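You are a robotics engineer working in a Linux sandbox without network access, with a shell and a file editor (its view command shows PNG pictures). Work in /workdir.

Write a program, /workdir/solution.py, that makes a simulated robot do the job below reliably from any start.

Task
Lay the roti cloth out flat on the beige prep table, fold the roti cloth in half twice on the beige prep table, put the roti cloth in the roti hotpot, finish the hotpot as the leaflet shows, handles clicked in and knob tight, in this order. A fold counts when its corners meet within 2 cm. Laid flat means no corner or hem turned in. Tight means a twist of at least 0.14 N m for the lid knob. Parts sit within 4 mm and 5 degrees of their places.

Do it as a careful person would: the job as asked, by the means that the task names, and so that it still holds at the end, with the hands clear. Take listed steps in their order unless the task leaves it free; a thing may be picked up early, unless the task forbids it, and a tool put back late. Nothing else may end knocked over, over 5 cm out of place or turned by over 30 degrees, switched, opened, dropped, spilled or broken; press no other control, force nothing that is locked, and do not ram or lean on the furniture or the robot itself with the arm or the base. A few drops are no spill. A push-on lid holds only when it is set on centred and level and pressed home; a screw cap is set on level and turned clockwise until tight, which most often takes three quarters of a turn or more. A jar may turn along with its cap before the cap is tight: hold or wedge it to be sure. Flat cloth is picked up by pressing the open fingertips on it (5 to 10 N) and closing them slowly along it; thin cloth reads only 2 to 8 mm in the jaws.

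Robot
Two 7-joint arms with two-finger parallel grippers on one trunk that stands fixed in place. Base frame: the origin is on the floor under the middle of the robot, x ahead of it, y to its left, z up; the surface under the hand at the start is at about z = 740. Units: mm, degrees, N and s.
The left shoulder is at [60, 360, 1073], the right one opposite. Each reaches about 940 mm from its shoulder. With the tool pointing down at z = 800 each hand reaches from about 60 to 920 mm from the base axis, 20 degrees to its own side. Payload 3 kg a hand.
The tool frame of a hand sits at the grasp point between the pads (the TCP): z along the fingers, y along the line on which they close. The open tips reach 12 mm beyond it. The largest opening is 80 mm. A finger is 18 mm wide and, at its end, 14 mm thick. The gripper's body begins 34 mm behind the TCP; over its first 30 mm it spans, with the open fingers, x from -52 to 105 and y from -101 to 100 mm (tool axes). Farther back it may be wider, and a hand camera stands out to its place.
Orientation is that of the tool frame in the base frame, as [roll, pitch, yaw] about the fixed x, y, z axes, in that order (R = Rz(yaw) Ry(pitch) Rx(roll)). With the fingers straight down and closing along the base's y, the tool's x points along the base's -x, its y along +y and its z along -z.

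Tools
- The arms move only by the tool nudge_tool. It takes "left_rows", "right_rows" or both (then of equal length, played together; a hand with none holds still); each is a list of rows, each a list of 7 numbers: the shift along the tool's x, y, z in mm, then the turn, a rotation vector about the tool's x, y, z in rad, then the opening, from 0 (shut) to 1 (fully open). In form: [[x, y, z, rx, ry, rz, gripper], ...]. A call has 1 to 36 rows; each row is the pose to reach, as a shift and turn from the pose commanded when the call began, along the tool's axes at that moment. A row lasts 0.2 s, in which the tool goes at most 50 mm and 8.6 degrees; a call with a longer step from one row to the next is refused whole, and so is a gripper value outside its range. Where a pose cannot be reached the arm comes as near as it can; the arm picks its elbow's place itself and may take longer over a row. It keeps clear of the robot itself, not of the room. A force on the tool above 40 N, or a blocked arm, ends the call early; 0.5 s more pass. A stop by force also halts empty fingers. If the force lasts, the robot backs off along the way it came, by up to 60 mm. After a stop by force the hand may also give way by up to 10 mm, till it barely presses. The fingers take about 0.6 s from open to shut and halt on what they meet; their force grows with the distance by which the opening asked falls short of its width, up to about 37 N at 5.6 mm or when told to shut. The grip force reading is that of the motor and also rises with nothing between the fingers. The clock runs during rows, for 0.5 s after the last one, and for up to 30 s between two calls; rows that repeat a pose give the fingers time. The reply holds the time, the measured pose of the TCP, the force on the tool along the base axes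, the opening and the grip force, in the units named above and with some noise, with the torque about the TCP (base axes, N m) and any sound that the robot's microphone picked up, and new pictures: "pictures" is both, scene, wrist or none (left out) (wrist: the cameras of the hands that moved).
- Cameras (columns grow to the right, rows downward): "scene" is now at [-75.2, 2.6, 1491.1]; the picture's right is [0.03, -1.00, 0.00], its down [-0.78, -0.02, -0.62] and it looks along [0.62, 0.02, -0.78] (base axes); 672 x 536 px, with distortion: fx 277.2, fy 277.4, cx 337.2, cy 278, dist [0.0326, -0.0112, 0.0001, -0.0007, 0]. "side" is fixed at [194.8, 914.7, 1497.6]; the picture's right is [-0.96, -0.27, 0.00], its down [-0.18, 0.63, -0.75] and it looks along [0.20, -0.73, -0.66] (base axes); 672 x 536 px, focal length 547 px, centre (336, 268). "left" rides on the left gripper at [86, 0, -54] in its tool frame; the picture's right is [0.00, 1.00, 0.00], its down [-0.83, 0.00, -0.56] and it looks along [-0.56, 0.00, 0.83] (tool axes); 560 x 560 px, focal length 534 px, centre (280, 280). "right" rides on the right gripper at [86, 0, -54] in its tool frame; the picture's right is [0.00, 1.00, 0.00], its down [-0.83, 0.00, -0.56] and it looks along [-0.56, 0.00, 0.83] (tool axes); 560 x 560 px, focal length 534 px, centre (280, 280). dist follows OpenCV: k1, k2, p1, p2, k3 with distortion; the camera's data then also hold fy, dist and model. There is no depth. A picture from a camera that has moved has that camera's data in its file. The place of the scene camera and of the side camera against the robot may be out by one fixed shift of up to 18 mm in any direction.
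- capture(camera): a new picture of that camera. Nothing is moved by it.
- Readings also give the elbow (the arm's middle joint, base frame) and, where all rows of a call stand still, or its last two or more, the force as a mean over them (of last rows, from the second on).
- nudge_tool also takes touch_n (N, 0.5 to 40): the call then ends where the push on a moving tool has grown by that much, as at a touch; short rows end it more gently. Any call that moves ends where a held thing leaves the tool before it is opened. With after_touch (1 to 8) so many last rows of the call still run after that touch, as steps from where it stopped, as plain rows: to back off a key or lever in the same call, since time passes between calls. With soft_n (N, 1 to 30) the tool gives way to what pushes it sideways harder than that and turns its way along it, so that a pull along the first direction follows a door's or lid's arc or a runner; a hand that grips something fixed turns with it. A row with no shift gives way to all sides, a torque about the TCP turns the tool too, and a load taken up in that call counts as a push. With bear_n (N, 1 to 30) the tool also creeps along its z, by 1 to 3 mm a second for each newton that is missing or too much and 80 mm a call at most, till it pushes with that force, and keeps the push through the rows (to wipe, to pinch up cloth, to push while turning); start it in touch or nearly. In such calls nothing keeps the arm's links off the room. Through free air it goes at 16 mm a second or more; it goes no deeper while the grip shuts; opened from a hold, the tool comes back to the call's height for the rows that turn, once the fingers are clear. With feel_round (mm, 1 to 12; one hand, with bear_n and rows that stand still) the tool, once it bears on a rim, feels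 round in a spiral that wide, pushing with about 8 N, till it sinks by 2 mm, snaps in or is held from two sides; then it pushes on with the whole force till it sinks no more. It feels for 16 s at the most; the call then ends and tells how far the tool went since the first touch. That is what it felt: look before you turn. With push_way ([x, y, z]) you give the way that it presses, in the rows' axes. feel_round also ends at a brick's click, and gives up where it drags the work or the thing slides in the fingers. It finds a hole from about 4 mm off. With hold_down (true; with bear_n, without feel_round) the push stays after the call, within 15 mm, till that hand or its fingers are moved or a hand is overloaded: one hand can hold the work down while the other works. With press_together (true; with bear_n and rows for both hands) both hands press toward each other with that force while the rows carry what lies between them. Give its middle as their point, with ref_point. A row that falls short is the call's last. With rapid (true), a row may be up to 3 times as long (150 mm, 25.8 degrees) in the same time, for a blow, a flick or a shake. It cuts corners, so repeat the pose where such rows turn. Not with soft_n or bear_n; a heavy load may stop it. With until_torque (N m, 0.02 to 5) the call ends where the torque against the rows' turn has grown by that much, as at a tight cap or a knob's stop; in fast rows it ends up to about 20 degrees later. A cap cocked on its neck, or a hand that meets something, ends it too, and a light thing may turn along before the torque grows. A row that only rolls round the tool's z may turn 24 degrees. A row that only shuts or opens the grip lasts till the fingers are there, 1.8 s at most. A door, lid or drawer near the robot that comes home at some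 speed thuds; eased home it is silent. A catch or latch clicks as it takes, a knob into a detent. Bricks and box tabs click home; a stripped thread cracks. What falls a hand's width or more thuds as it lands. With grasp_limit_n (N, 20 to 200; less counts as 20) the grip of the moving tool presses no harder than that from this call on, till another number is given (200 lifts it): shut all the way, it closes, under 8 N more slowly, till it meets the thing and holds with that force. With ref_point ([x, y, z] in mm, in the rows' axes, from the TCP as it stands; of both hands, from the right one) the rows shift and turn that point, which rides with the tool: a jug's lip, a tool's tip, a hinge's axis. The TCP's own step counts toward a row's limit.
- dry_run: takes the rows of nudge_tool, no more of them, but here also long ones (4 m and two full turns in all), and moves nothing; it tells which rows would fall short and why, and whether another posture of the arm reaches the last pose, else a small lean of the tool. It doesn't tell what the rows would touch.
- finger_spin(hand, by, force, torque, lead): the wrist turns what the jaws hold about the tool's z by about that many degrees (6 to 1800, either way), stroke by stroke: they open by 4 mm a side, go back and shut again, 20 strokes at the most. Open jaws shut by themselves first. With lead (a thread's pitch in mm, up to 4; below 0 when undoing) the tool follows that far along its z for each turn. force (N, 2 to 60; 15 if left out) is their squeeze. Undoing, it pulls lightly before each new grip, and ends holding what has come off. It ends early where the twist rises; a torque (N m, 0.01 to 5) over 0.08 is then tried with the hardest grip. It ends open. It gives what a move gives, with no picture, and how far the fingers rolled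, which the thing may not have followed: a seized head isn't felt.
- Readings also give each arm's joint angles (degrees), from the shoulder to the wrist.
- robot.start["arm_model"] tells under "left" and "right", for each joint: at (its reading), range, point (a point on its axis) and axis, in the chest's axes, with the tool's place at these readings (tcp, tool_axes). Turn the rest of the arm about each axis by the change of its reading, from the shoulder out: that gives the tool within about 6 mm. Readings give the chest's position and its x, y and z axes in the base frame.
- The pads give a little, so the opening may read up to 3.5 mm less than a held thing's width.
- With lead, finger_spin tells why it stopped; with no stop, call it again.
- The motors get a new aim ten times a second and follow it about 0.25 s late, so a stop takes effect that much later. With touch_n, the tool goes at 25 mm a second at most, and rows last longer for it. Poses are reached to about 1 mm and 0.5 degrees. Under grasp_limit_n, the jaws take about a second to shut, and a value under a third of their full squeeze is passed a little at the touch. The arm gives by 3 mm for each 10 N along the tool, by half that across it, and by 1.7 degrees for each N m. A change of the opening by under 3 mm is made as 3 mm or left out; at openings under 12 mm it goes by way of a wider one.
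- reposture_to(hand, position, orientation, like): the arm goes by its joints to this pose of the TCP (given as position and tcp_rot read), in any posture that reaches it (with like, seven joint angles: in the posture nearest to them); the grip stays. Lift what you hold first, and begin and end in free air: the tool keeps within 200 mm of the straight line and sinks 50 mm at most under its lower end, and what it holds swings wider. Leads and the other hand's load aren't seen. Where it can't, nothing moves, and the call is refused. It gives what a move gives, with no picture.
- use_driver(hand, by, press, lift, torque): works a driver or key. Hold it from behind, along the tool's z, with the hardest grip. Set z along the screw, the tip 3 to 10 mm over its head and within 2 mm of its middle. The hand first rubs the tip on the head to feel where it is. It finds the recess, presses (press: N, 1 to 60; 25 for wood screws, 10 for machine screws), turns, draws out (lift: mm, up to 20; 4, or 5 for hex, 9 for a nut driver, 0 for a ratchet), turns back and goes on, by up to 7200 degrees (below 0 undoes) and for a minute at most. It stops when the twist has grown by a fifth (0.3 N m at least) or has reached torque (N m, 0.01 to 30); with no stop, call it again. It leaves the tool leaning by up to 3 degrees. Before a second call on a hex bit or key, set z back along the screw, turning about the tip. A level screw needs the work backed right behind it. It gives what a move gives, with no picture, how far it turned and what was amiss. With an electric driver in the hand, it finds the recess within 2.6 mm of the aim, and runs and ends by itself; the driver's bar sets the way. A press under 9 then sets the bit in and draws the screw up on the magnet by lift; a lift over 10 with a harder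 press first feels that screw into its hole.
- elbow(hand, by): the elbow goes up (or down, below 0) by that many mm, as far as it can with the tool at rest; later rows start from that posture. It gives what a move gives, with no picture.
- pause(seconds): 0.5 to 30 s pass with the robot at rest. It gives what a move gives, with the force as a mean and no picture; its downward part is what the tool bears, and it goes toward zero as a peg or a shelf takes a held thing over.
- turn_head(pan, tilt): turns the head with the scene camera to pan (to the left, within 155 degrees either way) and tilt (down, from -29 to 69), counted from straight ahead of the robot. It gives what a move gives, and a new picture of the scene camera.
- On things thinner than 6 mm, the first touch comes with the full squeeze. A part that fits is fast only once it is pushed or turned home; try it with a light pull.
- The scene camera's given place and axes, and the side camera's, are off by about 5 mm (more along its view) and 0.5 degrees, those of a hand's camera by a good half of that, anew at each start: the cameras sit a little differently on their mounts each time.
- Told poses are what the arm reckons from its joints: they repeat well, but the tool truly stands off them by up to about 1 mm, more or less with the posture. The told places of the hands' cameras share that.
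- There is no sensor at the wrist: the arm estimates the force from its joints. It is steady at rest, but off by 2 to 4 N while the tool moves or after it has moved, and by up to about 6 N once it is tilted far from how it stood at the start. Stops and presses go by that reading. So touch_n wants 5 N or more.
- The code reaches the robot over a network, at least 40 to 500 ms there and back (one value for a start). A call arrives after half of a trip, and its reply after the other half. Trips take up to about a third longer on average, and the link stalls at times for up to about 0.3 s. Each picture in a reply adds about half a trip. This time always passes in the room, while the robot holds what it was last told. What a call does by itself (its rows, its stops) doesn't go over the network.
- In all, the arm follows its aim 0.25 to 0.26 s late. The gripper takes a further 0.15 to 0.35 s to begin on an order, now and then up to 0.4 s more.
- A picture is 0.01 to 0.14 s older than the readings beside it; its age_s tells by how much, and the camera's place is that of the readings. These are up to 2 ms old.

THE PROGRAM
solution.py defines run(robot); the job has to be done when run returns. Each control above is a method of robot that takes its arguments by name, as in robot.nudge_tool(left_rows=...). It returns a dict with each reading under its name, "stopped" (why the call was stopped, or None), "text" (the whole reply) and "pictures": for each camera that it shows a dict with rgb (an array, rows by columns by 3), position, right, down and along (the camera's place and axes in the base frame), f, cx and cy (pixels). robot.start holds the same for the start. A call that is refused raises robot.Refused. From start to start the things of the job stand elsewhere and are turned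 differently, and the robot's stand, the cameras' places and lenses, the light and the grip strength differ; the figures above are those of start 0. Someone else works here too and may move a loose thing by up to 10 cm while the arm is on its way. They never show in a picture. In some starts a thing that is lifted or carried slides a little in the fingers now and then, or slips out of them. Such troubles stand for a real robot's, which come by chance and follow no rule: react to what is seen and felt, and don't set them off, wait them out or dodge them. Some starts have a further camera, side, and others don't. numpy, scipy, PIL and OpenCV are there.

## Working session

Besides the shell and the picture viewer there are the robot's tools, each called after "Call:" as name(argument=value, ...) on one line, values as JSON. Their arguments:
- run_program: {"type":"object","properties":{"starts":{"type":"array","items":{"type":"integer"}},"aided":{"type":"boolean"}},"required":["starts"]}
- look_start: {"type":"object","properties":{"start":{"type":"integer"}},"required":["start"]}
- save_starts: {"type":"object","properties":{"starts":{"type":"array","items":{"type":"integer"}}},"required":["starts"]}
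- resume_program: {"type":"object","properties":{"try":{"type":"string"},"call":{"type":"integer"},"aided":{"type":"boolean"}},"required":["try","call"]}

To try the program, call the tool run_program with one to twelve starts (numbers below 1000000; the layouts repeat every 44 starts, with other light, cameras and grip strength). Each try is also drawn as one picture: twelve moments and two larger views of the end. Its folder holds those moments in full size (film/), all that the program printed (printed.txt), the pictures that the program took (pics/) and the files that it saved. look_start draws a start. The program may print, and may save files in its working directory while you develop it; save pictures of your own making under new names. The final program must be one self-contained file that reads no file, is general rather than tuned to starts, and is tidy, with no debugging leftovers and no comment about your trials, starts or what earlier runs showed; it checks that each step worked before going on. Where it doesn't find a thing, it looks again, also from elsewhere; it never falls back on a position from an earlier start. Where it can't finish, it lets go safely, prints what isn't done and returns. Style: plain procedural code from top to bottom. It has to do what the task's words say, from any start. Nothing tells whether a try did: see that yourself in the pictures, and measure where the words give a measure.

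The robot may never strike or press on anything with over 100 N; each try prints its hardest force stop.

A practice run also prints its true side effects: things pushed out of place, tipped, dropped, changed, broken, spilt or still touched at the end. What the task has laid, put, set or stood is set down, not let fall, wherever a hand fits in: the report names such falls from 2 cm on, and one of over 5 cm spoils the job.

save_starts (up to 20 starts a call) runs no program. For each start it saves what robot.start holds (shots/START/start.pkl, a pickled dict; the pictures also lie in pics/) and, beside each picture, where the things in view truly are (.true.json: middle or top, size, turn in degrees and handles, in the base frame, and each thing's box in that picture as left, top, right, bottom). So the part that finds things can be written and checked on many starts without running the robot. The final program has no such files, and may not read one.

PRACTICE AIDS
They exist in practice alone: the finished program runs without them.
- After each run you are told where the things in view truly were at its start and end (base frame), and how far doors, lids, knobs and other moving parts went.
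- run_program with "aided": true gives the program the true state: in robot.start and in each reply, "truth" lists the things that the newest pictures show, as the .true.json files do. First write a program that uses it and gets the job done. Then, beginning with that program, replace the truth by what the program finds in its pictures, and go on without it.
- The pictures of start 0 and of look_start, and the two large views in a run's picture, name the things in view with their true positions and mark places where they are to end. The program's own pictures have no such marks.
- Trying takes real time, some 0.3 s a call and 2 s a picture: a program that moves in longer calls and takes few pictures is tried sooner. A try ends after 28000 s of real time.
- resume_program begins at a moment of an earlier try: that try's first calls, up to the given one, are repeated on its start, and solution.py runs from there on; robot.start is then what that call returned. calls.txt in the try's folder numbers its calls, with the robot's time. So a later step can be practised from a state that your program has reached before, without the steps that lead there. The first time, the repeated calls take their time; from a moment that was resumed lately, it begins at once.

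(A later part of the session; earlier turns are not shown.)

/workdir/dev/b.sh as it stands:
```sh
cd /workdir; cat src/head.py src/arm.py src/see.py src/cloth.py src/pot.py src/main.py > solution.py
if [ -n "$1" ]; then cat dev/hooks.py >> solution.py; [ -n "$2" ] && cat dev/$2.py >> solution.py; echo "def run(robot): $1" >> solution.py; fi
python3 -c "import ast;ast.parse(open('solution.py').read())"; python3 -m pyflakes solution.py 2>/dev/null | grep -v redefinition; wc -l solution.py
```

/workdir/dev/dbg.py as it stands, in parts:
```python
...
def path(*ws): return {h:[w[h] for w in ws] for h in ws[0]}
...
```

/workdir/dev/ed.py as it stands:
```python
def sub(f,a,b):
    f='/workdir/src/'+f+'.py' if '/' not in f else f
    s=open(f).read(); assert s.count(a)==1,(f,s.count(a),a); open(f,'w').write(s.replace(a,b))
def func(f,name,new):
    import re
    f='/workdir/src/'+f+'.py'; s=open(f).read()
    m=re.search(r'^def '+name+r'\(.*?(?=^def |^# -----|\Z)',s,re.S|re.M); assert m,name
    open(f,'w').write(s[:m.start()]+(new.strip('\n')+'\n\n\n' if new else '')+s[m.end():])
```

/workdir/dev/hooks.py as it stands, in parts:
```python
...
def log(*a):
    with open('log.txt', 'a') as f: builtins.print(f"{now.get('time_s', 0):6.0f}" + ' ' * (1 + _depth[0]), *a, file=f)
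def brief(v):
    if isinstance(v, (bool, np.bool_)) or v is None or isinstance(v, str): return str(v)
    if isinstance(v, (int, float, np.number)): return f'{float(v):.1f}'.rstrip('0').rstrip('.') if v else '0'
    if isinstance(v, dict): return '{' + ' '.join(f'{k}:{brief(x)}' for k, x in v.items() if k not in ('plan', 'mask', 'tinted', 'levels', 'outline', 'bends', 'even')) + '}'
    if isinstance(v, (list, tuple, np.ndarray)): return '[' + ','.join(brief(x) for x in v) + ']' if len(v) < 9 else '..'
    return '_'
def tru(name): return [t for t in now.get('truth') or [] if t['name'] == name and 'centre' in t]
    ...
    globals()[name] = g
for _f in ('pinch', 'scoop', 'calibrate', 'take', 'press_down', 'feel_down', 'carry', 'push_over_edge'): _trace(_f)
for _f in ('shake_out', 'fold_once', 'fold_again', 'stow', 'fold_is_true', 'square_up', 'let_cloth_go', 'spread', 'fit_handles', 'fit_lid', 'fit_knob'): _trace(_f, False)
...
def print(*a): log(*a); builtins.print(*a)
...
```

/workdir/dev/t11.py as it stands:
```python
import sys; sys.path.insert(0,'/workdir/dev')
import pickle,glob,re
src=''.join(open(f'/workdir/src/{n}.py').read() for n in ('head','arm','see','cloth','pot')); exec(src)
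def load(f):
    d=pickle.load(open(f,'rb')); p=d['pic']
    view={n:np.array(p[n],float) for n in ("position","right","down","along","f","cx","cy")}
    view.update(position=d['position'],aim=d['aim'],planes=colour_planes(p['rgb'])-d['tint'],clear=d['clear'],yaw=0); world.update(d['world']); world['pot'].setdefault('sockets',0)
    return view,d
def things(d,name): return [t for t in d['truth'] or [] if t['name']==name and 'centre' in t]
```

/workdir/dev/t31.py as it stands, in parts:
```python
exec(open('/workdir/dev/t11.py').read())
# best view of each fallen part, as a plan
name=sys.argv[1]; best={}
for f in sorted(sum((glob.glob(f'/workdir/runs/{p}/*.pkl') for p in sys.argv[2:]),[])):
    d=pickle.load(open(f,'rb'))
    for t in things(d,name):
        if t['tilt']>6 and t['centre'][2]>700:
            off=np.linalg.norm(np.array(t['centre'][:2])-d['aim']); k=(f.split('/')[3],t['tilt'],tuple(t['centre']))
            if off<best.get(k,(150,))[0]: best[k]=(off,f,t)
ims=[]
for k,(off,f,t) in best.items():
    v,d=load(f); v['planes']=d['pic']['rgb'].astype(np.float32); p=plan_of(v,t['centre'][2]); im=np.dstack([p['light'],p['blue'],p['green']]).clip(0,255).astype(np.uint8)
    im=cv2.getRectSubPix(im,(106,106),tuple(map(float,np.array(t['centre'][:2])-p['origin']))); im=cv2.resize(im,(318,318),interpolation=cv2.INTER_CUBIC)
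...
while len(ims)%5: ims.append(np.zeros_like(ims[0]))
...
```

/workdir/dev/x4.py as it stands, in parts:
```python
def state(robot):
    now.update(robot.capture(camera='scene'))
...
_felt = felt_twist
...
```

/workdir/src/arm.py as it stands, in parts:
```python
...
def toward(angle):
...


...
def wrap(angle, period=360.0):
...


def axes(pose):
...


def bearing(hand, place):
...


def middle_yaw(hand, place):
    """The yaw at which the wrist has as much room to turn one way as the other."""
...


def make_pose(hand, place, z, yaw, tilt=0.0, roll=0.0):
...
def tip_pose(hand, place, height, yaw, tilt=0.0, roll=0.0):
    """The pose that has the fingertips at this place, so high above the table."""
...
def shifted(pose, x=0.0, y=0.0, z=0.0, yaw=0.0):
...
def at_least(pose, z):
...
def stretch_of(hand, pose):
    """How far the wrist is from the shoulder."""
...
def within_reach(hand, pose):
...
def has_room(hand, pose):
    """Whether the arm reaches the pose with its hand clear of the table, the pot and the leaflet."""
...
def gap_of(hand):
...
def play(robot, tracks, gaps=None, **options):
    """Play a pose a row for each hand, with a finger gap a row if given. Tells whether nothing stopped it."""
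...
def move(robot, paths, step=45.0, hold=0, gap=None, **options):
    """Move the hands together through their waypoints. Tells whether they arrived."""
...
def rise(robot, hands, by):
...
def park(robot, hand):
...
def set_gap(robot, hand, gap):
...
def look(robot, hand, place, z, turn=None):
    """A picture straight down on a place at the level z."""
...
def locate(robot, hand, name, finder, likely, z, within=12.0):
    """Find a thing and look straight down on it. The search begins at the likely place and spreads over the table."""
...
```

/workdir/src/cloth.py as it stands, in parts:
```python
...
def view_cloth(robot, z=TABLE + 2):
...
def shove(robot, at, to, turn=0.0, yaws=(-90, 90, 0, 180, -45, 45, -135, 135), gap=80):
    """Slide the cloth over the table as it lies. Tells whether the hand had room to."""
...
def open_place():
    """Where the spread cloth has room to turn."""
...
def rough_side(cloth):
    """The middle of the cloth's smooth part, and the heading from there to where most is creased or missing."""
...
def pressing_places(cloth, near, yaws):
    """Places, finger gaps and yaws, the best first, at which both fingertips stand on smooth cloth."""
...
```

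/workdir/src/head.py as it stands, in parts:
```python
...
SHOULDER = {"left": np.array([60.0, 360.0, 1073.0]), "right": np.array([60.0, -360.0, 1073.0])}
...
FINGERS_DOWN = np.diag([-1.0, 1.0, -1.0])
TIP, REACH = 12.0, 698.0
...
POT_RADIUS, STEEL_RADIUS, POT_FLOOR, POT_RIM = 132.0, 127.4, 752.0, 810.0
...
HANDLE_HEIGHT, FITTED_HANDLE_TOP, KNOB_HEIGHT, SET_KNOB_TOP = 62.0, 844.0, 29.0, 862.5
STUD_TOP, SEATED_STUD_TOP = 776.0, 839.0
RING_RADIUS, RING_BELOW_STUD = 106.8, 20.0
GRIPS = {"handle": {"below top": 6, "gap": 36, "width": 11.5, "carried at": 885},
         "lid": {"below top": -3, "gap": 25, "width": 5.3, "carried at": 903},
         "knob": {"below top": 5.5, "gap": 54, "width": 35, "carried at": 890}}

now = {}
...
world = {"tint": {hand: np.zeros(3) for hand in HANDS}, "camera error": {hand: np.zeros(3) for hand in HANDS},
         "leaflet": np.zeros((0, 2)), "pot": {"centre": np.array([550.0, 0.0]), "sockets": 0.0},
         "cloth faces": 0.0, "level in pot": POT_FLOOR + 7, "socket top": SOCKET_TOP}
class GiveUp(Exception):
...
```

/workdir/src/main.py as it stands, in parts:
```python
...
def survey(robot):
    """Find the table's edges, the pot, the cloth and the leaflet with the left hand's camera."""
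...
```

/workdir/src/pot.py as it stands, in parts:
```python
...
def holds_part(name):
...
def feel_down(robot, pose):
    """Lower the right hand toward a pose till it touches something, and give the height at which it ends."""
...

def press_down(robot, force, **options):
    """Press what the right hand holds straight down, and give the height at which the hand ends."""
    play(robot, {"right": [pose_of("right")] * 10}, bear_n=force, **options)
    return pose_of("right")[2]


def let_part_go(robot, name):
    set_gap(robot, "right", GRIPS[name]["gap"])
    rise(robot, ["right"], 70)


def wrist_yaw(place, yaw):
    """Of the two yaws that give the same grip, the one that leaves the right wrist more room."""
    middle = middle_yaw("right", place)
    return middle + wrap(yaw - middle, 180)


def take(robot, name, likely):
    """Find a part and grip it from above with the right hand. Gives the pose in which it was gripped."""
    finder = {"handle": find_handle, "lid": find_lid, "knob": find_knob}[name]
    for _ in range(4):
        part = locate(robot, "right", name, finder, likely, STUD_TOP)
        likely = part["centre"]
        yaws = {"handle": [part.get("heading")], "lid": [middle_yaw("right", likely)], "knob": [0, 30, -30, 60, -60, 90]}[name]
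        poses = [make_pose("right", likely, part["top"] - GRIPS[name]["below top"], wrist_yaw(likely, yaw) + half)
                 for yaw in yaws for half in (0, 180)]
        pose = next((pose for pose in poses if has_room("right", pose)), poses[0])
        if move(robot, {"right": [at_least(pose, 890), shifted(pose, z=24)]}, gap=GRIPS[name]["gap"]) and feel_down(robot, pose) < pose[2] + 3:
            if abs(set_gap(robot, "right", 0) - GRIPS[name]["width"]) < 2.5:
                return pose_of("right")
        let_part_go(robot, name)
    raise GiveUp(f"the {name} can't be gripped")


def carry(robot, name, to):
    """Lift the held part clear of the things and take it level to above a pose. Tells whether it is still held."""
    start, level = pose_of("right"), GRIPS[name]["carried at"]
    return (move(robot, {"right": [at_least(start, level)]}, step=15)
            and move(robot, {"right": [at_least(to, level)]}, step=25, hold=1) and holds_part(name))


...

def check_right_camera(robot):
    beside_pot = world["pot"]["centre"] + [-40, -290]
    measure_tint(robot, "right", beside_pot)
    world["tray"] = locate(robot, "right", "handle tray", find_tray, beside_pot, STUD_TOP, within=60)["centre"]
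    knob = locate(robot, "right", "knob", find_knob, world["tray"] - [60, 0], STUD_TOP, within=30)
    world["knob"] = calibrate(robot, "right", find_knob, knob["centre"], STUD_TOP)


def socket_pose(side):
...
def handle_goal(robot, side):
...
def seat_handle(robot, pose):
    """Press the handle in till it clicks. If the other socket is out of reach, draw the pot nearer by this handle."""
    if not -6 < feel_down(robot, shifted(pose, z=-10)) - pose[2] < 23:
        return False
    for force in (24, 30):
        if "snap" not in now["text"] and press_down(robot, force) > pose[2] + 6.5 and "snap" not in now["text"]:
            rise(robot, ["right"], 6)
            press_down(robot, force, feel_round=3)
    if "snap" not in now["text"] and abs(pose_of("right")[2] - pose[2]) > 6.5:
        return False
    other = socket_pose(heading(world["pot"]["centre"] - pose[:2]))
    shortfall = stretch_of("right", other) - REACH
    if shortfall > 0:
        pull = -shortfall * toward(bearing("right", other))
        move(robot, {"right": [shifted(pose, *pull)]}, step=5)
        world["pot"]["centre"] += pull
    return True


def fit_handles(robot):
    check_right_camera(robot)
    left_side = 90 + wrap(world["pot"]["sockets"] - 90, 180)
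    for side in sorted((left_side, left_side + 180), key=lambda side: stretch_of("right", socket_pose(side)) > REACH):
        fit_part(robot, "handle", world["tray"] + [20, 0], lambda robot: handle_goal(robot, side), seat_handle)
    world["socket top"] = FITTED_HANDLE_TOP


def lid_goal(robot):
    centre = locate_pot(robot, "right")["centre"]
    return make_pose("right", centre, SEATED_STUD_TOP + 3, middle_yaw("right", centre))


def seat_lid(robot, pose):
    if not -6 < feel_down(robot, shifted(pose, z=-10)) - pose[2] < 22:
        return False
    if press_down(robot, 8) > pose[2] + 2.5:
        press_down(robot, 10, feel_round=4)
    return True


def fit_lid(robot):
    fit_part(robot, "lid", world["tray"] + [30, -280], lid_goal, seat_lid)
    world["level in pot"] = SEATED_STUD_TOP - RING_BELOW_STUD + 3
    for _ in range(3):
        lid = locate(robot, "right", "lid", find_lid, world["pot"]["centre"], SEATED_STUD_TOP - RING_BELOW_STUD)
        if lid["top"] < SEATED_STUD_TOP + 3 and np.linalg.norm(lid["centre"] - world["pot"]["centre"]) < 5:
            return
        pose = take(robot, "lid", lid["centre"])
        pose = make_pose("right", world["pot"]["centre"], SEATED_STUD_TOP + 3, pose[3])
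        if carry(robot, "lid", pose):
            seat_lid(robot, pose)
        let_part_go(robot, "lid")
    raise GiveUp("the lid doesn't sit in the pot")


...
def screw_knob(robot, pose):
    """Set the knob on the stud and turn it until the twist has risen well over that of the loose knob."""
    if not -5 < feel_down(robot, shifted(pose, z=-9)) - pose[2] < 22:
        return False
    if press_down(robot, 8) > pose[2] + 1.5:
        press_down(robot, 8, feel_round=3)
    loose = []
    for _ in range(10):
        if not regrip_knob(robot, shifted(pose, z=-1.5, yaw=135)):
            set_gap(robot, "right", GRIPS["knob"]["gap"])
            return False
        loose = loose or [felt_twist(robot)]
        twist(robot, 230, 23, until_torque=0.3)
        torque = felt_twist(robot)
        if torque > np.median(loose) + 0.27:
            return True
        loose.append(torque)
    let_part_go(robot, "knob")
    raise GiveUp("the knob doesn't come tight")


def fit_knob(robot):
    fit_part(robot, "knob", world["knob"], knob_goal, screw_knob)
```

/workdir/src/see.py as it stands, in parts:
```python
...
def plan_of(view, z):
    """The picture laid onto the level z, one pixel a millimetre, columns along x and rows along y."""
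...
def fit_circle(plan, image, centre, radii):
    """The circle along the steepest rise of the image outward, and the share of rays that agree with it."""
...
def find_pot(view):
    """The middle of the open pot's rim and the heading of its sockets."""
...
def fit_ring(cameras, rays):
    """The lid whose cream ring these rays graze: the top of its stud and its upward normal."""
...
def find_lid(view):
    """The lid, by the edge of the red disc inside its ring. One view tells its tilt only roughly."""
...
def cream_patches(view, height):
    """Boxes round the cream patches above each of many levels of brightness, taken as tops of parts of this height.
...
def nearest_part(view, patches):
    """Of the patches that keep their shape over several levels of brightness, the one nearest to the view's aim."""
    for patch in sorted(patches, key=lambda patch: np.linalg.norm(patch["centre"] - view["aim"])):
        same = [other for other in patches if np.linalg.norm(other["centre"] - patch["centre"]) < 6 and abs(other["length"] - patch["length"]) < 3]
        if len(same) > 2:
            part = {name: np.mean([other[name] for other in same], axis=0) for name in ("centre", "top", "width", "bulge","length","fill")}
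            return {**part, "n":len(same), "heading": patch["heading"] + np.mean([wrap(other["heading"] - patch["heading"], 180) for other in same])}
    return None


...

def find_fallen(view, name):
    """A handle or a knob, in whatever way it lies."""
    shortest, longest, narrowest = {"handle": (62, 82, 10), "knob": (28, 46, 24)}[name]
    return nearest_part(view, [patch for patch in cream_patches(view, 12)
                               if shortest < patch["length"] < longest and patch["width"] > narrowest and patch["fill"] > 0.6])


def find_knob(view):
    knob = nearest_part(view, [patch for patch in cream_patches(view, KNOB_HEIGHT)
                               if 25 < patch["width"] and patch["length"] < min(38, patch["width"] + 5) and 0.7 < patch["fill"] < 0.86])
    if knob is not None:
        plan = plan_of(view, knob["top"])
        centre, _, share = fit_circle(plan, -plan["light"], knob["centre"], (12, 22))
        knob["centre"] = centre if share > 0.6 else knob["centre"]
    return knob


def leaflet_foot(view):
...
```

```bash
cd /workdir && cat > /tmp/e.py <<'E'
import sys; sys.path.insert(0,'/workdir/dev')
from ed import *
sub('see','''            part = {name: np.mean([other[name] for other in same], axis=0) for name in ("centre", "top", "width", "bulge","length","fill")}
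            return {**part, "n":len(same), "heading"''','''            part = {name: np.mean([other[name] for other in same], axis=0) for name in ("centre", "top", "width", "bulge")}
            return {**part, "heading"''')
func('see','find_fallen','''def find_fallen(view, name):
    """A handle or a knob in whatever way it lies. It points toward its wider end, and a flat handle is taken near that end."""
    shortest, longest, narrowest = GRIPS[name]["fallen size"]
    part = nearest_part(view, [patch for patch in cream_patches(view, 12)
                               if shortest < patch["length"] < longest and patch["width"] > narrowest and patch["fill"] > 0.6
                               and np.linalg.norm(patch["centre"] - view["aim"]) < 150 and patch["centre"][0] > world["front"]])
    if part is not None:
        part["points"] = part["heading"] + np.copysign(90, part["bulge"] @ toward(part["heading"] + 90))
        part["centre"] += 15 * (part["width"] > 53) * toward(part["points"])
    return part''')
func('see','find_knob','''def find_knob(view):
    """The knob, if it stands upright and so shows a plain top."""
    knob = nearest_part(view, [patch for patch in cream_patches(view, KNOB_HEIGHT)
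                               if 25 < patch["width"] and patch["length"] < min(38, patch["width"] + 5) and 0.7 < patch["fill"] < 0.86])
    if knob is None:
        return None
    plan = plan_of(view, knob["top"])
    centre, _, share = fit_circle(plan, -plan["light"], knob["centre"], (12, 22))
    knob["centre"] = centre if share > 0.6 else knob["centre"]
    return knob if np.ptp(plan["light"][np.hypot(plan["x"] - knob["centre"][0], plan["y"] - knob["centre"][1]) < 10]) < 0.3 else None''')
sub('head','''GRIPS = {"handle": {"below top": 6, "gap": 36, "width": 11.5, "carried at": 885},
         "lid": {"below top": -3, "gap": 25, "width": 5.3, "carried at": 903},
         "knob": {"below top": 5.5, "gap": 54, "width": 35, "carried at": 890}}''','''GRIPS = {"handle": {"below top": 6, "gap": 36, "width": 11.5, "hangs": 68, "fallen size": (62, 82, 10), "across": 66, "depth": 9},
         "lid": {"below top": -3, "gap": 25, "width": 5.3, "hangs": 59},
         "knob": {"below top": 5.5, "gap": 54, "width": 35, "hangs": 46, "fallen size": (28, 46, 24), "across": 35, "depth": 24}}
TILTED_GRIP_AT = 756.0''')
func('arm','pose_of','''def pose_from(hand, place, matrix):
    return make_pose(hand, place, place[2], *Rotation.from_matrix(matrix @ FINGERS_DOWN).as_euler("ZYX", degrees=True))


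def pose_of(hand):
    return pose_from(hand, now[hand + "_position"], Rotation.from_euler("xyz", now[hand + "_tcp_rot"], degrees=True).as_matrix())''')
s=open('/workdir/src/pot.py').read()
a=s.index('def press_down'); b=s.index('def check_right_camera')
s=s[:a]+'''def press_down(robot, force, **options):
    """Press what the right hand holds straight down, and give the height at which the hand ends."""
    pose = pose_of("right")
    play(robot, {"right": [pose] * 10}, bear_n=force, push_way=(-axes(pose)[2]).tolist(), **options)
    return pose_of("right")[2]


def let_part_go(robot):
    set_gap(robot, "right", min(gap_of("right") + 22, 80))
    rise(robot, ["right"], 70)


def wrist_yaw(place, yaw):
    """Of the two yaws that give the same grip, the one that leaves the right wrist more room."""
    middle = middle_yaw("right", place)
    return middle + wrap(yaw - middle, 180)


def carry(robot, name, to):
    """Lift the held part clear of the things and take it to above a pose. Tells whether it got there in the fingers."""
    start = pose_of("right")
    level = max(max(POT_RIM, world["socket top"]) + GRIPS[name]["hangs"], start[2] + 45)
    lift = [shifted(start, z=45), make_pose("right", start, level, start[3])] if np.abs(start[4:]).max() > 3 else [at_least(start, level)]
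    arrived = move(robot, {"right": lift}, step=15) and move(robot, {"right": [at_least(to, level)]}, step=25)
    set_gap(robot, "right", 0)
    world[name] = pose_of("right")[:2]
    return arrived and holds_part(name)


def clear_pose(name):
    """A pose low over bare table at which the right hand has room to tilt."""
    for place in sorted(world["bare"], key=lambda place: np.linalg.norm(place - SHOULDER["right"][:2])):
        for turn in (120, 90, 60, -90):
            pose = make_pose("right", place, TILTED_GRIP_AT, middle_yaw("right", place) + turn)
            if all(has_room("right", pose + [0, 0, 0, half, tilt, 0]) for half, tilt in ((0, 0), (0, 40), (-np.copysign(180, turn), 0))):
                return pose
    raise GiveUp(f"there is no room to set the {name} right")


def set_down(robot, name, pose):
    """Take the held part to a pose and lower it till it rests there. Tells whether it got there in the fingers."""
    if not (holds_part(name) and carry(robot, name, pose) and move(robot, {"right": [shifted(pose, z=58)]}, step=20)):
        return False
    feel_down(robot, shifted(pose, z=-2))
    return True


def grip_fallen(robot, name, part):
    """Feel for the top of a fallen part and grip it across. Tells whether the hand holds it."""
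    across, turns = GRIPS[name]["across"], (0, 180) if name == "handle" else (0, 180, 90, 270)
    poses = [tip_pose("right", part["centre"], 3, part["points"] + turn) for turn in turns]
    for pose in sorted(poses, key=lambda pose: (not within_reach("right", pose), not has_room("right", pose))):
        if move(robot, {"right": [at_least(pose, 890), at_least(pose, part["top"] + 65)]}, gap=across - 22):
            top = feel_down(robot, pose)
            move(robot, {"right": [at_least(pose, top + 8)]})
            set_gap(robot, "right", min(across + 20, 80))
            feel_down(robot, at_least(pose, top - GRIPS[name]["depth"]))
            if abs(set_gap(robot, "right", 0) - across) < 3:
                return True
        let_part_go(robot)
    return False


def tip_up(robot, name, part):
    """Lay a fallen part on bare table and grip it there anew with the hand tilted back. A knob is then tipped over
    by nearly a right angle and left; a handle that isn't flat is laid flat. Tells whether the hand holds a flat handle."""
    if not grip_fallen(robot, name, part):
        return False
    pose, facing = clear_pose(name), abs(wrap(pose_of("right")[3] - part["points"])) < 45
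    flat = name == "knob" or part["width"] > 53
    if set_down(robot, name, pose + [0, 0, 0, 0, 45 * (not flat), 0]) and flat and (facing or name == "knob"):
        set_gap(robot, "right", min(GRIPS[name]["across"] + 14, 80))
        tilted = pose + [0, 0, 0, 0, 45 if name == "handle" else 51, 0]
        move(robot, {"right": [shifted(tilted, z=3), tilted]}, step=8)
        if abs(set_gap(robot, "right", 0) - GRIPS[name]["across"]) < 3:
            if name == "handle":
                return True
            move(robot, {"right": [shifted(tilted, z=14), pose + [0, 0, 14, 0, -28, 0]]}, step=8)
            feel_down(robot, pose + [0, 0, 0, 0, -28, 0])
    let_part_go(robot)
    return False


def locate_part(robot, name):
    """Find a part. The lid is seen from a second place as well, which tells how it is tilted."""
    if name != "lid":
        upright = find_handle if name == "handle" else find_knob
        return locate(robot, "right", name, lambda view: upright(view) or find_fallen(view, name), world[name], STUD_TOP)
    first = locate(robot, "right", name, find_lid, world[name], POT_RIM, within=30)
    second = find_lid(look(robot, "right", first["centre"] + 100 * toward(bearing("right", first["centre"]) + 90), POT_RIM))
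    return second and fit_ring(*(np.vstack([first[key], second[key]]) for key in ("cameras", "rays"))) or first


def grip_pose(name, part):
    """The pose that grips a part from above, square to the way it stands."""
    place, normal = part["centre"], part.get("normal", [0, 0, 1])
    yaws = {"handle": [part.get("heading")], "lid": [middle_yaw("right", place)], "knob": [0, 30, -30, 60, -60, 90]}[name]
    slant = Rotation.align_vectors([normal], [[0, 0, 1]])[0].as_matrix()
    tcp = np.append(place, part["top"]) - GRIPS[name]["below top"] * slant[:, 2]
    poses = [pose_from("right", tcp, slant @ axes([0, 0, 0, wrist_yaw(place, yaw) + half, 0, 0])) for yaw in yaws for half in (0, 180)]
    return next((pose for pose in poses if has_room("right", pose)), poses[0])


def take(robot, name):
    """Find a part and grip it with the right hand. Gives the pose in which it was gripped."""
    for _ in range(8):
        part = locate_part(robot, name)
        world[name] = part["centre"]
        if "points" in part:
            if tip_up(robot, name, part):
                return pose_of("right")
            continue
        pose = grip_pose(name, part)
        if move(robot, {"right": [at_least(pose, max(890, pose[2] + 50)), shifted(pose, z=24)]}, gap=GRIPS[name]["gap"]):
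            if feel_down(robot, pose) < pose[2] + 3 and abs(set_gap(robot, "right", 0) - GRIPS[name]["width"]) < 2.5:
                return pose_of("right")
        let_part_go(robot)
    raise GiveUp(f"the {name} can't be gripped")


def fit_part(robot, name, goal, seat):
    """Take a part to its goal and seat it. If it slips out or doesn't go in, find it anew and try again."""
    for _ in range(6):
        pose = goal(robot)
        home = take(robot, name)
        if gap_of("right") > 60:
            yaw = wrist_yaw(pose, pose[3] + 90)
            pose = make_pose("right", pose[:2] - 9.5 * toward(yaw), pose[2] - 9, yaw, -45)
        if carry(robot, name, pose) and seat(robot, pose):
            return
        set_down(robot, name, home)
        let_part_go(robot)
    raise GiveUp(f"the {name} doesn't go in")


'''+s[b:]
open('/workdir/src/pot.py','w').write(s)
sub('pot','''        world["pot"]["centre"] += pull
    return True''','''        world["pot"]["centre"] += pull
    if not holds_part("handle"):
        return False
    let_part_go(robot)
    return True''')
func('pot','fit_handles','''def fit_handles(robot):
    check_right_camera(robot)
    centre, left_side = world["pot"]["centre"], 90 + wrap(world["pot"]["sockets"] - 90, 180)
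    places = itertools.product(np.arange(max(world["front"] + 55, 390), 600, 15), centre[1] + np.arange(130, 360, 15))
    world["bare"] = [np.array(place) for place in places if np.linalg.norm(place - centre) > 230]
    for side in sorted((left_side, left_side + 180), key=lambda side: stretch_of("right", socket_pose(side)) > REACH):
        world["handle"] = world["tray"] + [20, 0]
        fit_part(robot, "handle", lambda robot: handle_goal(robot, side), seat_handle)
        world["socket top"] = FITTED_HANDLE_TOP''')
func('pot','lid_goal','''def lid_goal(robot):
    """Over the pot, which is taken to be where it was last seen if the lid hides its rim."""
    pot = find_pot(look(robot, "right", world["pot"]["centre"], POT_RIM)) or world["pot"]
    centre = world["pot"]["centre"] = pot["centre"]
    return make_pose("right", centre, SEATED_STUD_TOP + 3, middle_yaw("right", centre))''')
func('pot','seat_lid','''def seat_lid(robot, pose):
    """Set the lid in the pot's rim, let it go and see that it sits there level and centred."""
    if not -6 < feel_down(robot, shifted(pose, z=-10)) - pose[2] < 22:
        return False
    if press_down(robot, 8) > pose[2] + 2.5:
        press_down(robot, 10, feel_round=4)
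    let_part_go(robot)
    lid = locate_part(robot, "lid")
    return lid["top"] < SEATED_STUD_TOP + 3 and np.linalg.norm(lid["centre"] - pose[:2]) < 5''')
func('pot','fit_lid','''def fit_lid(robot):
    world["lid"] = locate(robot, "right", "lid", find_lid, world["tray"] + [30, -280], POT_RIM, within=150)["centre"]
    world["bare"] = [world["lid"] + [x, y] for x in (-40, 0, 40) for y in (-40, 0)]
    fit_part(robot, "lid", lid_goal, seat_lid)
    world["level in pot"] = SEATED_STUD_TOP - RING_BELOW_STUD + 3''')
sub('pot','''        if torque > np.median(loose) + 0.27:
            return True
        loose.append(torque)
    let_part_go(robot, "knob")''','''        if torque > np.median(loose) + 0.27 and holds_part("knob"):
            let_part_go(robot)
            return True
        loose.append(torque)
    let_part_go(robot)''')
sub('pot','fit_part(robot, "knob", world["knob"], knob_goal, screw_knob)','fit_part(robot, "knob", knob_goal, screw_knob)')
E
python3 /tmp/e.py; sh dev/b.sh; cat > dev/t36.py <<'E'
exec(open('/workdir/dev/t11.py').read())
seen=set()
for run in sorted(glob.glob('/workdir/runs/0[789]*'),reverse=True):
    s=int(run.split('start')[1])%44
    fs=sorted(glob.glob(run+'/*.pkl'))
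    if s in seen or not fs: continue
    d=pickle.load(open(fs[-1],'rb')); w=d['world']
    if 'front' not in w: continue
    seen.add(s); world.update(w); centre=world['pot']['centre']; world['socket top']=844
    places = itertools.product(np.arange(max(world["front"] + 55, 390), 600, 15), centre[1] + np.arange(130, 360, 15))
    world["bare"] = [np.array(place) for place in places if np.linalg.norm(place - centre) > 230]
    try: p=clear_pose('handle'); r=(p[[0,1,3]].round(),round(stretch_of('right',p)))
    except GiveUp: r=None
    print(s,round(w['front']),centre.round(),round(world['pot']['sockets']),r)
E
python3 dev/t36.py
```

```text
1354 solution.py
35 298 [ 548. -132.] 167 (array([390.,  58., 187.]), 458)
34 245 [488.  64.] 42 (array([390., 284., 168.]), 645)
33 396 [ 629. -113.] 137 (array([451.,  92., 184.]), 521)
32 398 [669. -51.] 4 (array([453.,  79., 213.]), 514)
31 247 [ 487. -101.] 98 (array([390., 134., 161.]), 518)
30 297 [453.  -6.] 154 (array([390., 229., 166.]), 597)
28 296 [501.  -5.] 104 (array([390., 230., 166.]), 598)
27 296 [541. -95.] 11 (array([390.,  95., 189.]), 487)
18 245 [476.  45.] 42 (array([390., 280., 198.]), 641)
0 244 [485. -89.] 78 (array([390., 146., 222.]), 527)
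10 296 [541. -55.] 171 (array([390., 135., 161.]), 519)
23 297 [548. -54.] 18 (array([390., 136., 221.]), 520)
20 397 [620. -56.] 22 (array([452., 104., 185.]), 531)
26 346 [540. -89.] 174 (array([401., 116., 219.]), 509)
25 243 [475. -56.] 147 (array([390., 179., 194.]), 555)
21 245 [466. -29.] 30 (array([390., 206., 165.]), 578)
15 245 [ 485. -134.] 168 (array([390.,  86., 158.]), 479)
14 297 [ 532. -105.] 42 (array([390., 100., 219.]), 490)
1 346 [ 571. -147.] 179 (array([401.,  13., 183.]), 432)
9 246 [432.  -6.] 146 (array([390., 244., 226.]), 611)
8 246 [472.   9.] 82 (array([390., 244., 196.]), 610)
24 348 [589. -92.] 58 (array([403.,  53., 185.]), 462)
22 396 [ 630. -158.] 173 (array([451.,  17., 209.]), 469)
2 245 [ 497. -135.] 106 (array([390., 100., 159.]), 491)
19 245 [436. -57.] 176 (array([390., 193., 224.]), 567)
17 246 [ 491. -148.] 97 (array([390.,  87., 159.]), 481)
12 296 [532. -67.] 155 (array([390., 138., 221.]), 521)
6 246 [485.  68.] 10 (array([390., 288., 168.]), 649)
3 396 [612. -30.] 170 (array([451., 160., 218.]), 573)
16 395 [615.  20.] 56 (array([450., 195., 190.]), 600)
13 346 [526.   4.] 114 (array([401., 239., 165.]), 611)
7 346 [546. -11.] 89 (array([401., 179., 163.]), 561)
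5 247 [471. -31.] 124 (array([390., 219., 225.]), 589)
4 247 [ 457. -101.] 2 (array([390., 134., 161.]), 518)
29 296 [ 569. -172.] 176 (array([390., -12., 181.]), 407)
11 397 [612. -68.] 8 (array([452., 107., 185.]), 533)
```

```bash
cd /workdir && sed -i "s/'press_down', 'feel_down', 'carry', 'push_over_edge'/'press_down', 'feel_down', 'carry', 'push_over_edge', 'grip_fallen', 'tip_up'/; s/'tinted', 'levels', 'outline', 'bends', 'even')/'tinted', 'levels', 'outline', 'bends', 'even', 'rays', 'cameras', 'bulge')/" dev/hooks.py && cat > dev/x5.py <<'E'
import random
_carry = carry; _drops = {}
def where(robot, name):
    full = {'handle': 'hotpot handle', 'lid': 'hotpot lid', 'knob': 'lid knob'}[name]
    now.update(robot.capture(camera='scene')); return [(brief(t['centre']), t['tilt']) for t in tru(full)]
def carry(robot, name, to):
    if _drops.get(name) and np.linalg.norm(to[:2] - world['pot']['centre']) < 175 and gap_of('right') < 50:
        frac = _drops[name].pop(0)
        if frac is not None:
            start = pose_of('right'); level = max(POT_RIM, world['socket top']) + GRIPS[name]['hangs']
            move(robot, {'right': [at_least(start, level)]}, step=15)
            a, b = at_least(start, level), at_least(to, level); n = int(max(np.linalg.norm(b[:2] - a[:2]) / 25, abs(b[3] - a[3]) / 8)) + 2
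            track = list(np.linspace(a, b, n + 1))[:int(frac * n) + 4]
            play(robot, {'right': track}, [0] * max(len(track) - 4, 0) + [60] * min(4, len(track)))
            set_gap(robot, 'right', 0); world[name] = pose_of('right')[:2]
            log('DROP', name, round(frac, 2), where(robot, name)); return False
    return _carry(robot, name, to)
def heap_away(robot):
    survey(robot); c = view_cloth(robot)
    to = open_place() + [50, 90]
    any(shove(robot, pin, to, yaws=(yaw, yaw - 180), gap=gap) for pin, gap, yaw in pressing_places(c, rough_side(c)[0], range(0, 180, 30)))
    park(robot, 'left'); world['level in pot'] = 752.0
def drops(robot, names='handle lid knob', seed=0, away=True):
    rnd = random.Random(int(now['left_position'][0] * 10) + seed)
    if 'handle' in names: _drops['handle'] = rnd.choice([[rnd.uniform(0.0, .7)], [None, rnd.uniform(0.0, .8)]])
    if 'lid' in names: _drops['lid'] = [rnd.uniform(0.3, .95)]
    if 'knob' in names: _drops['knob'] = [rnd.uniform(0.05, .6)]
    if away: heap_away(robot)
    for step in (fit_handles, fit_lid, fit_knob): step(robot)
    park(robot, 'right'); log('finished')
E
cat dev/x4.py dev/x5.py > dev/x6.py; sh dev/b.sh "dev(robot, drops)" x6
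```

```text
1473 solution.py
```

Call:
run_program(starts=[47,49,53], aided=true)

```text
start 47: the program ran to its end; ended at 479 s after 220 calls; force stops 0; side effects: none; picture: runs/091_start47/film.png
truly, at the start (base frame, mm): roti cloth middle [624.0, 141.0, 755.0], its own corners [[542.0, 174.0, 741.0], [634.0, 204.0, 741.0], [758.0, 169.0, 747.0], [700.0, 97.0, 756.0]], 26% lying open; beige prep table top [795.0, -130.0, 740.0], turned -90.0 degrees; roti hotpot top [611.0, -31.0, 752.0], turned -100.0 degrees; roti hotpot middle [611.0, -31.0, 775.0], turned -100.0 degrees; hotpot lid middle [685.0, -647.0, 758.0], turned -152.0 degrees; lid knob middle [508.0, -288.0, 758.0], turned -99.0 degrees; hotpot handle middle [556.0, -296.0, 778.0], turned -99.0 degrees; hotpot handle middle [619.0, -306.0, 778.0], turned -99.0 degrees; handle tray middle [567.0, -298.0, 750.0], turned -99.0 degrees
truly, at the end (base frame, mm): roti cloth middle [664.0, 506.0, 749.0], its own corners [[581.0, 556.0, 740.0], [686.0, 580.0, 741.0], [815.0, 511.0, 741.0], [727.0, 429.0, 749.0]], 35% lying open; beige prep table top [795.0, -130.0, 740.0], turned -90.0 degrees; roti hotpot top [612.0, -29.0, 752.0], turned -101.0 degrees; roti hotpot middle [612.0, -29.0, 775.0], turned -101.0 degrees; hotpot lid middle [612.0, -27.0, 821.0], turned -109.0 degrees; lid knob middle [612.0, -27.0, 845.0], turned -46.0 degrees; hotpot handle middle [466.0, 0.0, 813.0], turned -101.0 degrees; hotpot handle middle [758.0, -58.0, 813.0], turned 79.0 degrees; handle tray middle [567.0, -298.0, 750.0], turned -99.0 degrees

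start 49: the program ran to its end; ended at 472 s after 245 calls; force stops 0; side effects: none; picture: runs/091_start49/film.png
truly, at the start (base frame, mm): roti cloth middle [552.0, 181.0, 753.0], its own corners [[446.0, 172.0, 741.0], [514.0, 250.0, 741.0], [675.0, 265.0, 741.0], [617.0, 69.0, 741.0]], 39% lying open; beige prep table top [645.0, -130.0, 740.0], turned -90.0 degrees; roti hotpot top [472.0, -30.0, 752.0], turned -146.0 degrees; roti hotpot middle [472.0, -30.0, 775.0], turned -146.0 degrees; hotpot lid middle [459.0, -643.0, 758.0], turned -175.0 degrees; lid knob middle [399.0, -344.0, 758.0], turned -97.0 degrees; hotpot handle middle [446.0, -349.0, 778.0], turned -97.0 degrees; hotpot handle middle [510.0, -356.0, 778.0], turned -97.0 degrees; handle tray middle [458.0, -350.0, 750.0], turned -97.0 degrees; hotpot leaflet middle [804.0, 44.0, 873.0], turned -90.0 degrees
truly, at the end (base frame, mm): roti cloth middle [473.0, 427.0, 747.0], its own corners [[399.0, 339.0, 741.0], [390.0, 454.0, 741.0], [559.0, 592.0, 741.0], [600.0, 323.0, 742.0]], 63% lying open; beige prep table top [645.0, -130.0, 740.0], turned -90.0 degrees; roti hotpot top [457.0, -42.0, 752.0], turned -143.0 degrees; roti hotpot middle [457.0, -42.0, 775.0], turned -143.0 degrees; hotpot lid middle [456.0, -41.0, 821.0], turned -110.0 degrees; lid knob middle [348.0, -555.0, 757.0], turned -83.0 degrees; hotpot handle middle [367.0, 76.0, 813.0], turned -143.0 degrees; hotpot handle middle [548.0, -161.0, 814.0], turned -144.0 degrees; hotpot leaflet middle [804.0, 44.0, 873.0], turned -90.0 degrees
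GiveUp the knob is not to be seen

start 53: the program ran to its end; ended at 179 s after 93 calls; force stops 0; side effects: none; picture: runs/091_start53/film.png
truly, at the start (base frame, mm): roti cloth middle [487.0, 201.0, 756.0], its own corners [[405.0, 233.0, 741.0], [507.0, 265.0, 741.0], [633.0, 204.0, 741.0], [472.0, 124.0, 740.0]], 31% lying open; beige prep table top [645.0, -80.0, 740.0], turned -90.0 degrees; roti hotpot top [432.0, -3.0, 752.0], turned -126.0 degrees; roti hotpot middle [432.0, -3.0, 775.0], turned -126.0 degrees; hotpot lid middle [488.0, -641.0, 758.0], turned -47.0 degrees; lid knob middle [396.0, -289.0, 758.0], turned -86.0 degrees; hotpot handle middle [444.0, -286.0, 778.0], turned -86.0 degrees; hotpot handle middle [508.0, -281.0, 778.0], turned -86.0 degrees; handle tray middle [456.0, -285.0, 750.0], turned -86.0 degrees; hotpot leaflet middle [755.0, 54.0, 873.0], turned -90.0 degrees
truly, at the end (base frame, mm): roti cloth middle [455.0, 574.0, 750.0], its own corners [[376.0, 542.0, 741.0], [472.0, 666.0, 741.0], [604.0, 597.0, 741.0], [512.0, 449.0, 741.0]], 46% lying open; beige prep table top [645.0, -80.0, 740.0], turned -90.0 degrees; roti hotpot top [431.0, -4.0, 752.0], turned -126.0 degrees; roti hotpot middle [431.0, -4.0, 775.0], turned -126.0 degrees; hotpot lid middle [488.0, -641.0, 758.0], turned -47.0 degrees; lid knob middle [396.0, -289.0, 758.0], turned -86.0 degrees; hotpot handle middle [468.0, -302.0, 778.0], turned 84.0 degrees; hotpot handle middle [311.0, 84.0, 813.0], turned -126.0 degrees
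GiveUp the handle is not to be seen
```

```bash
cd /workdir && for s in 47 49 53; do echo == $s; sed -n '/fit_handles/,$p' runs/091_start$s/log.txt | grep -v 'felt\|press_down\|feel_down\|  -> [0-9.]* gaps\|calibrate' | sed 's/ gaps [0-9.]*/ g/; s/centre://; s/(.err., /e/' | cut -c1-150; done
```

```text
== 47
    56  fit_handles (call 24)
    61   #11 handle tray {[568.2,-297.8]} e'[1.2,0.2]', -99.0)
    63   #12 knob {[509.2,-288.2] top:774 width:31.8 heading:76.7} e'[1.2,-0.2]', -99.0)
    76    -> [507.6,-288.1] g 80.0
    80   #15 hotpot {[610.6,-30.8] sockets:169.8 radius:125.7} e'[-0.4,0.2]', -100.0)
    80   take handle (call 36)
    86    #17 handle {[618.4,-306] top:807 width:10.7 heading:80.4} e'[-0.6,0]', -99.0)
    94    -> [617.9,-305.9,801,80.3,-0.2,0.1] g 11.5
   101   DROP handle 0.41 [('[556,-296,778]', 0), ('[494,-244,759]', 92)]
   110   #18 hotpot {[610.6,-31] sockets:169.8 radius:127.3} e'[-0.4,-0]', -100.0)
   110   take handle (call 51)
   118    #21 handle {[555.4,-295.5] top:807 width:10.8 heading:80.4} e'[-0.6,0.5]', -99.0)
   126    -> [554.8,-294.9,801.4,80.4,-0.1,0] g 11.5
   126   carry handle [463.9,-4.5,837,79.8,0,0] (call 60)
   133    -> True g 11.3
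   135    !! heard: snap (call 65)
   148   #22 hotpot {[610.9,-31] sockets:169.8 radius:127.5} e'[-0.1,-0]', -100.0)
   148   take handle (call 69)
   153    #24 handle {[500.5,-255.7] top:752 width:61.8 heading:31.5 points:-58.5} e'[6.5,-11.7]', 32.0)
   153    tip_up handle {[500.5,-255.7] top:752 width:61.8 heading:31.5 points:-58.5} (call 73)
   153     grip_fallen handle {[500.5,-255.7] top:752 width:61.8 heading:31.5 points:-58.5} (call 73)
   170      -> True g 67.2
   170     carry handle [451.2,158.5,756,218,0,0] (call 79)
   182      -> True g 67.2
   193     -> True g 67.2
   193    -> [450.4,158.1,755.6,217.7,45,-0.3] g 67.2
   193   carry handle [748.2,-55.8,828,-10.2,-45,0] (call 87)
   205    -> True g 67.2
   210    !! heard: snap (call 92)
   216   MOVE SHORT {'right': ('[748.8,-55.8,886.2,-10.4,-44.9,-0.2]', '[747.8,-55.9,899,-10.3,-45.8,0.1]', '[71.5,58.9,-50.2,100.9,30.2,6.5,31]')}
   216  fit_lid (call 94)
   223   #25 lid {[684.7,-648] top:775.3 normal:[-0,-0,1]} e'[-0.3,-1]', -152.0)
   227   take lid (call 98)
   232    #27 lid {[684.1,-647] top:775.3 normal:[0,0,1]} e'[-0.9,-0]', -152.0)
   244    -> [683.4,-648.5,780.4,20.2,-0.8,0.3] g 5.0
   253   DROP lid 0.67 [('[678,-307,773]', 7)]
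   263   take lid (call 113)
   268    #31 lid {[674,-306.8] top:789.1 normal:[-0,0,1]} e'[-4,0.2]', -103.0)
   280    -> [680.6,-308,794.5,49.9,4.3,6.6] g 5.0
   280   carry lid [609.8,-32.1,842,75.8,0,0] (call 122)
   287    -> True g 5.0
   303   #33 lid {[609.7,-31.6] top:839.4 normal:[-0,0,1]} e'[-0.3,0.4]', -77.0)
   305  fit_knob (call 133)
   307   #35 lid {[610,-31.7] top:839.3 normal:[-0,0,1]} e'[-0,0.3]', -77.0)
   307   take knob (call 135)
   313    #37 knob {[502.8,-304.5] top:774 width:31.7 heading:119.8} e'[-1.2,0.5]', -96.0)
   323    -> [502.8,-304.9,769,0.1,0.1,-0.2] g 34.6
   326   !! heard: thud (call 144)
   329   DROP knob 0.12 [('[515,-277,758]', 0)]
   339   #38 lid {[609.8,-31.6] top:839.3 normal:[-0,0,1]} e'[-0.2,0.4]', -77.0)
   339   take knob (call 150)
   345    #40 knob {[515,-276.7] top:774 width:30.9 heading:63.5} e'[-0,0.3]', -89.0)
   355    -> [515.3,-276.5,768.2,0.1,-0.1,0.1] g 34.9
   355   carry knob [609.8,-31.6,857,75.9,0,0] (call 157)
   362    -> True g 34.9
   402   !! stopped in row 4 (right hand): the torque grew by the amount asked; the commanded pose is now the measured one (call 182)
   460   !! stopped in row 13 (right hand): the torque grew by the amount asked; the commanded pose is now the measured one (call 212)
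   478  finished
   478  END cpu 13 {left:[-6,0.8,4.4] right:[-0.8,-1.1,-4.8]}
== 49
    52  fit_handles (call 26)
    55   #12 handle tray {[456,-347.8]} e'[-2,2.2]', -97.0)
    57   #13 knob {[397.4,-341.2] top:774 width:28.9 heading:75.1} e'[-1.6,2.8]', -97.0)
    68    -> [397.8,-343.6] g 80.0
    71   #16 hotpot {[470.1,-31.1] sockets:123.5 radius:126.5} e'[-1.9,-1.1]', -146.0)
    71   take handle (call 38)
    76    #18 handle {[445.8,-349.1] top:807 width:11 heading:83.3} e'[-0.2,-0.1]', -97.0)
    82    -> [445.3,-349.5,801,83.5,0.1,0.1] g 11.4
    82   carry handle [387.9,93.1,837,33.5,0,0] (call 45)
    90    -> True g 11.4
    92    !! heard: snap (call 50)
    98   MOVE SHORT {'right': ('[388.3,93.1,893.3,33.2,-0.3,-0.3]', '[388.6,95.2,906,32.8,-0.2,-0.3]', '[36,17.6,18.1,125.2,-9.3,38.2,27.4]')}
   105   #19 hotpot {[468,-30.6] sockets:122.5 radius:127.5} e'[-2,-0.6]', -147.0)
   105   take handle (call 54)
   110    #21 handle {[509.2,-356.5] top:807 width:11.2 heading:83.1} e'[-0.8,-0.5]', -97.0)
   116    -> [509.3,-356.4,801.3,83.2,0.1,-0.1] g 11.4
   119   !! heard: thud (call 63)
   124   DROP handle 0.58 [('[390,96,813]', 0), ('[531,-240,771]', 0)]
   132   #22 hotpot {[468.1,-30.7] sockets:122.5 radius:127.4} e'[-1.9,-0.7]', -147.0)
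   132   take handle (call 69)
   137    #24 handle {[530.7,-240.3] top:802 width:10.4 heading:54.6} e'[-0.3,-0.3]', -125.0)
   145    -> [531,-240,796.5,54.8,-0.2,-0] g 11.2
   145   carry handle [548.2,-156.3,837,32.5,0,0] (call 76)
   150    -> True g 11.2
   180   MOVE SHORT {'right': ('[549.4,-156.7,899.3,36.5,0,-0]', '[550.4,-157.8,913.1,36.5,-1.6,-0.1]', '[12.3,12.2,10.2,131.3,-3.6,36.7,-11.4]')}
   180  fit_lid (call 86)
   184   #25 lid {[457.5,-642.2] top:775.8 normal:[0,-0,1]} e'[-1.5,0.8]', -175.0)
   189   take lid (call 90)
   193    #27 lid {[457.8,-641.8] top:775.7 normal:[0,0,1]} e'[-1.2,1.2]', -175.0)
   202    -> [457.6,-643.1,780.1,9.5,-0.3,1.1] g 5.1
   212   DROP lid 0.74 [('[406,-257,804]', 17)]
   220   take lid (call 105)
   225    #31 lid {[414.1,-240.1] top:822.4 normal:[0.1,0.2,1]} e'[8.1,16.9]', -134.0)
   234    -> [401.5,-263.6,824.5,60.8,-18.1,0.4] g 5.1
   234   carry lid [455.3,-42.9,842,83.7,0,0] (call 114)
   240    -> True g 5.1
   254   #33 lid {[454.4,-41.8] top:839.7 normal:[0,0,1]} e'[-1.6,-0.8]', -110.0)
   256  fit_knob (call 125)
   258   #35 lid {[454.5,-41.9] top:839.7 normal:[0,0,1]} e'[-1.5,-0.9]', -110.0)
   258   take knob (call 127)
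   265    #38 knob {[422.8,-310.8] top:757 width:30.2 heading:69.6 points:159.6} e'[2.8,1.2]', 101.0)
   265    tip_up knob {[422.8,-310.8] top:757 width:30.2 heading:69.6 points:159.6} (call 133)
   265     grip_fallen knob {[422.8,-310.8] top:757 width:30.2 heading:69.6 points:159.6} (call 133)
   277      -> True g 34.9
   277     carry knob [417.5,-642.2,756,126.7,0,0] (call 139)
   280      !! heard: thud stopped in row 12 (right hand): the held thing left the tool; the commanded pose is now the measured one (call 141)
   284      -> False g 0.0
   286     -> False g 22.1
   292    #40 knob {[372.4,-471.4] top:752 width:35.7 heading:176.7 points:86.7} e'[-0.6,0.6]', 102.0)
   292    tip_up knob {[372.4,-471.4] top:752 width:35.7 heading:176.7 points:86.7} (call 148)
   292     grip_fallen knob {[372.4,-471.4] top:752 width:35.7 heading:176.7 points:86.7} (call 148)
   358      -> False g 22.1
   358     -> False g 22.1
   368    #44 knob {[367.4,-529.5] top:752 width:30.2 heading:18.4 points:-71.6} e'[1.4,2.5]', -114.0)
   368    tip_up knob {[367.4,-529.5] top:752 width:30.2 heading:18.4 points:-71.6} (call 188)
   368     grip_fallen knob {[367.4,-529.5] top:752 width:30.2 heading:18.4 points:-71.6} (call 188)
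   431      -> False g 22.1
   431     -> False g 22.1
   449    reposture right [-23.7,-39.4,52.3,150,-3.4,66,-74.5] [23.5,-24.3,7.9,148.7,-28.7,73.5,-52]
   472  GiveUp the knob is not to be seen
   472  END cpu 22 {left:[-2.3,-0,0.4] right:[2.8,0.4,-2.4]}
== 53
    55  fit_handles (call 26)
    61   #13 handle tray {[458.4,-291.2]} e'[2.4,-6.2]', -86.0)
    63   #14 knob {[397.5,-295.9] top:774 width:31.2 heading:103.3} e'[1.5,-6.9]', -86.0)
    74    -> [395.1,-290.3] g 79.9
    78   #17 hotpot {[431.8,-4.6] sockets:144.5 radius:127.3} e'[-0.2,-1.6]', -126.0)
    78   take handle (call 40)
    83    #19 handle {[506.8,-281.6] top:807 width:10.9 heading:94.1} e'[-1.2,-0.6]', -86.0)
    90    -> [506.6,-281.9,801.1,93.9,-0.1,0.1] g 11.6
    90   carry handle [310.5,82,837,54.5,0,0] (call 47)
    98    -> True g 11.6
   101    !! heard: snap (call 52)
   113   #20 hotpot {[430.6,-5.2] sockets:143.8 radius:127.4} e'[-0.4,-1.2]', -126.0)
   113   take handle (call 56)
   118    #22 handle {[443.4,-286] top:807 width:10.6 heading:94} e'[-0.6,-1]', -86.0)
   125    -> [443.4,-285.6,800.8,94.1,0,-0.1] g 11.6
   127   !! heard: thud (call 65)
   131   DROP handle 0.28 [('[468,-302,778]', 90), ('[311,84,813]', 0)]
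   140   #23 hotpot {[430.7,-5.4] sockets:144 radius:127.5} e'[-0.3,-1.4]', -126.0)
   140   take handle (call 71)
   178  GiveUp the handle is not to be seen
   178  END cpu 13 {left:[-1.2,-0.1,4.9] right:[-6.1,-1.4,0]}
```

```bash
cd /workdir && sed -n '/#40 knob/,/#44/p' runs/091_start49/log.txt | cut -c1-130 | head -40; python3 dev/t31.py 'lid knob' 091_start49; cp dev/v.png /tmp/a.png; python3 dev/t31.py 'hotpot handle' 091_start53; python3 -c "
import cv2,numpy as np
a,b=cv2.imread('/tmp/a.png'),cv2.imread('/workdir/dev/v.png'); cv2.imwrite('/workdir/dev/v.png',np.vstack([a,b]))"
```

```text
   292    #40 knob {centre:[372.4,-471.4] top:752 width:35.7 heading:176.7 points:86.7} ('err', '[-0.6,0.6]', 102.0)
   292    tip_up knob {centre:[372.4,-471.4] top:752 width:35.7 heading:176.7 points:86.7} (call 148)
   292     grip_fallen knob {centre:[372.4,-471.4] top:752 width:35.7 heading:176.7 points:86.7} (call 148)
   296      feel_down [372.4,-471.4,755,86.7,0,0] (call 149)
   298       -> 788.3 gaps 52.0 13.1
   300      feel_down [372.4,-471.4,764.3,86.7,0,0] (call 152)
   302       -> 764.8 gaps 52.0 54.6
   312      feel_down [372.4,-471.4,755,-93.3,0,0] (call 157)
   316       -> 755 gaps 52.0 13.4
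   318      feel_down [372.4,-471.4,755,-93.3,0,0] (call 160)
   319       -> 754.7 gaps 52.0 55.5
   331      feel_down [372.4,-471.4,755,176.7,0,0] (call 165)
   333       -> 786.5 gaps 52.0 13.0
   335      feel_down [372.4,-471.4,762.5,176.7,0,0] (call 168)
   337       -> 786.6 gaps 52.0 55.0
   347      feel_down [372.4,-471.4,755,-3.3,0,0] (call 173)
   350       -> 756.7 gaps 52.0 12.6
   352      feel_down [372.4,-471.4,755,-3.3,0,0] (call 176)
   353       -> 755 gaps 52.0 55.5
   358      -> False gaps 52.0 22.1
   358     -> False gaps 52.0 22.1
   368    #44 knob {centre:[367.4,-529.5] top:752 width:30.2 heading:18.4 points:-71.6} ('err', '[1.4,2.5]', -114.0)
```

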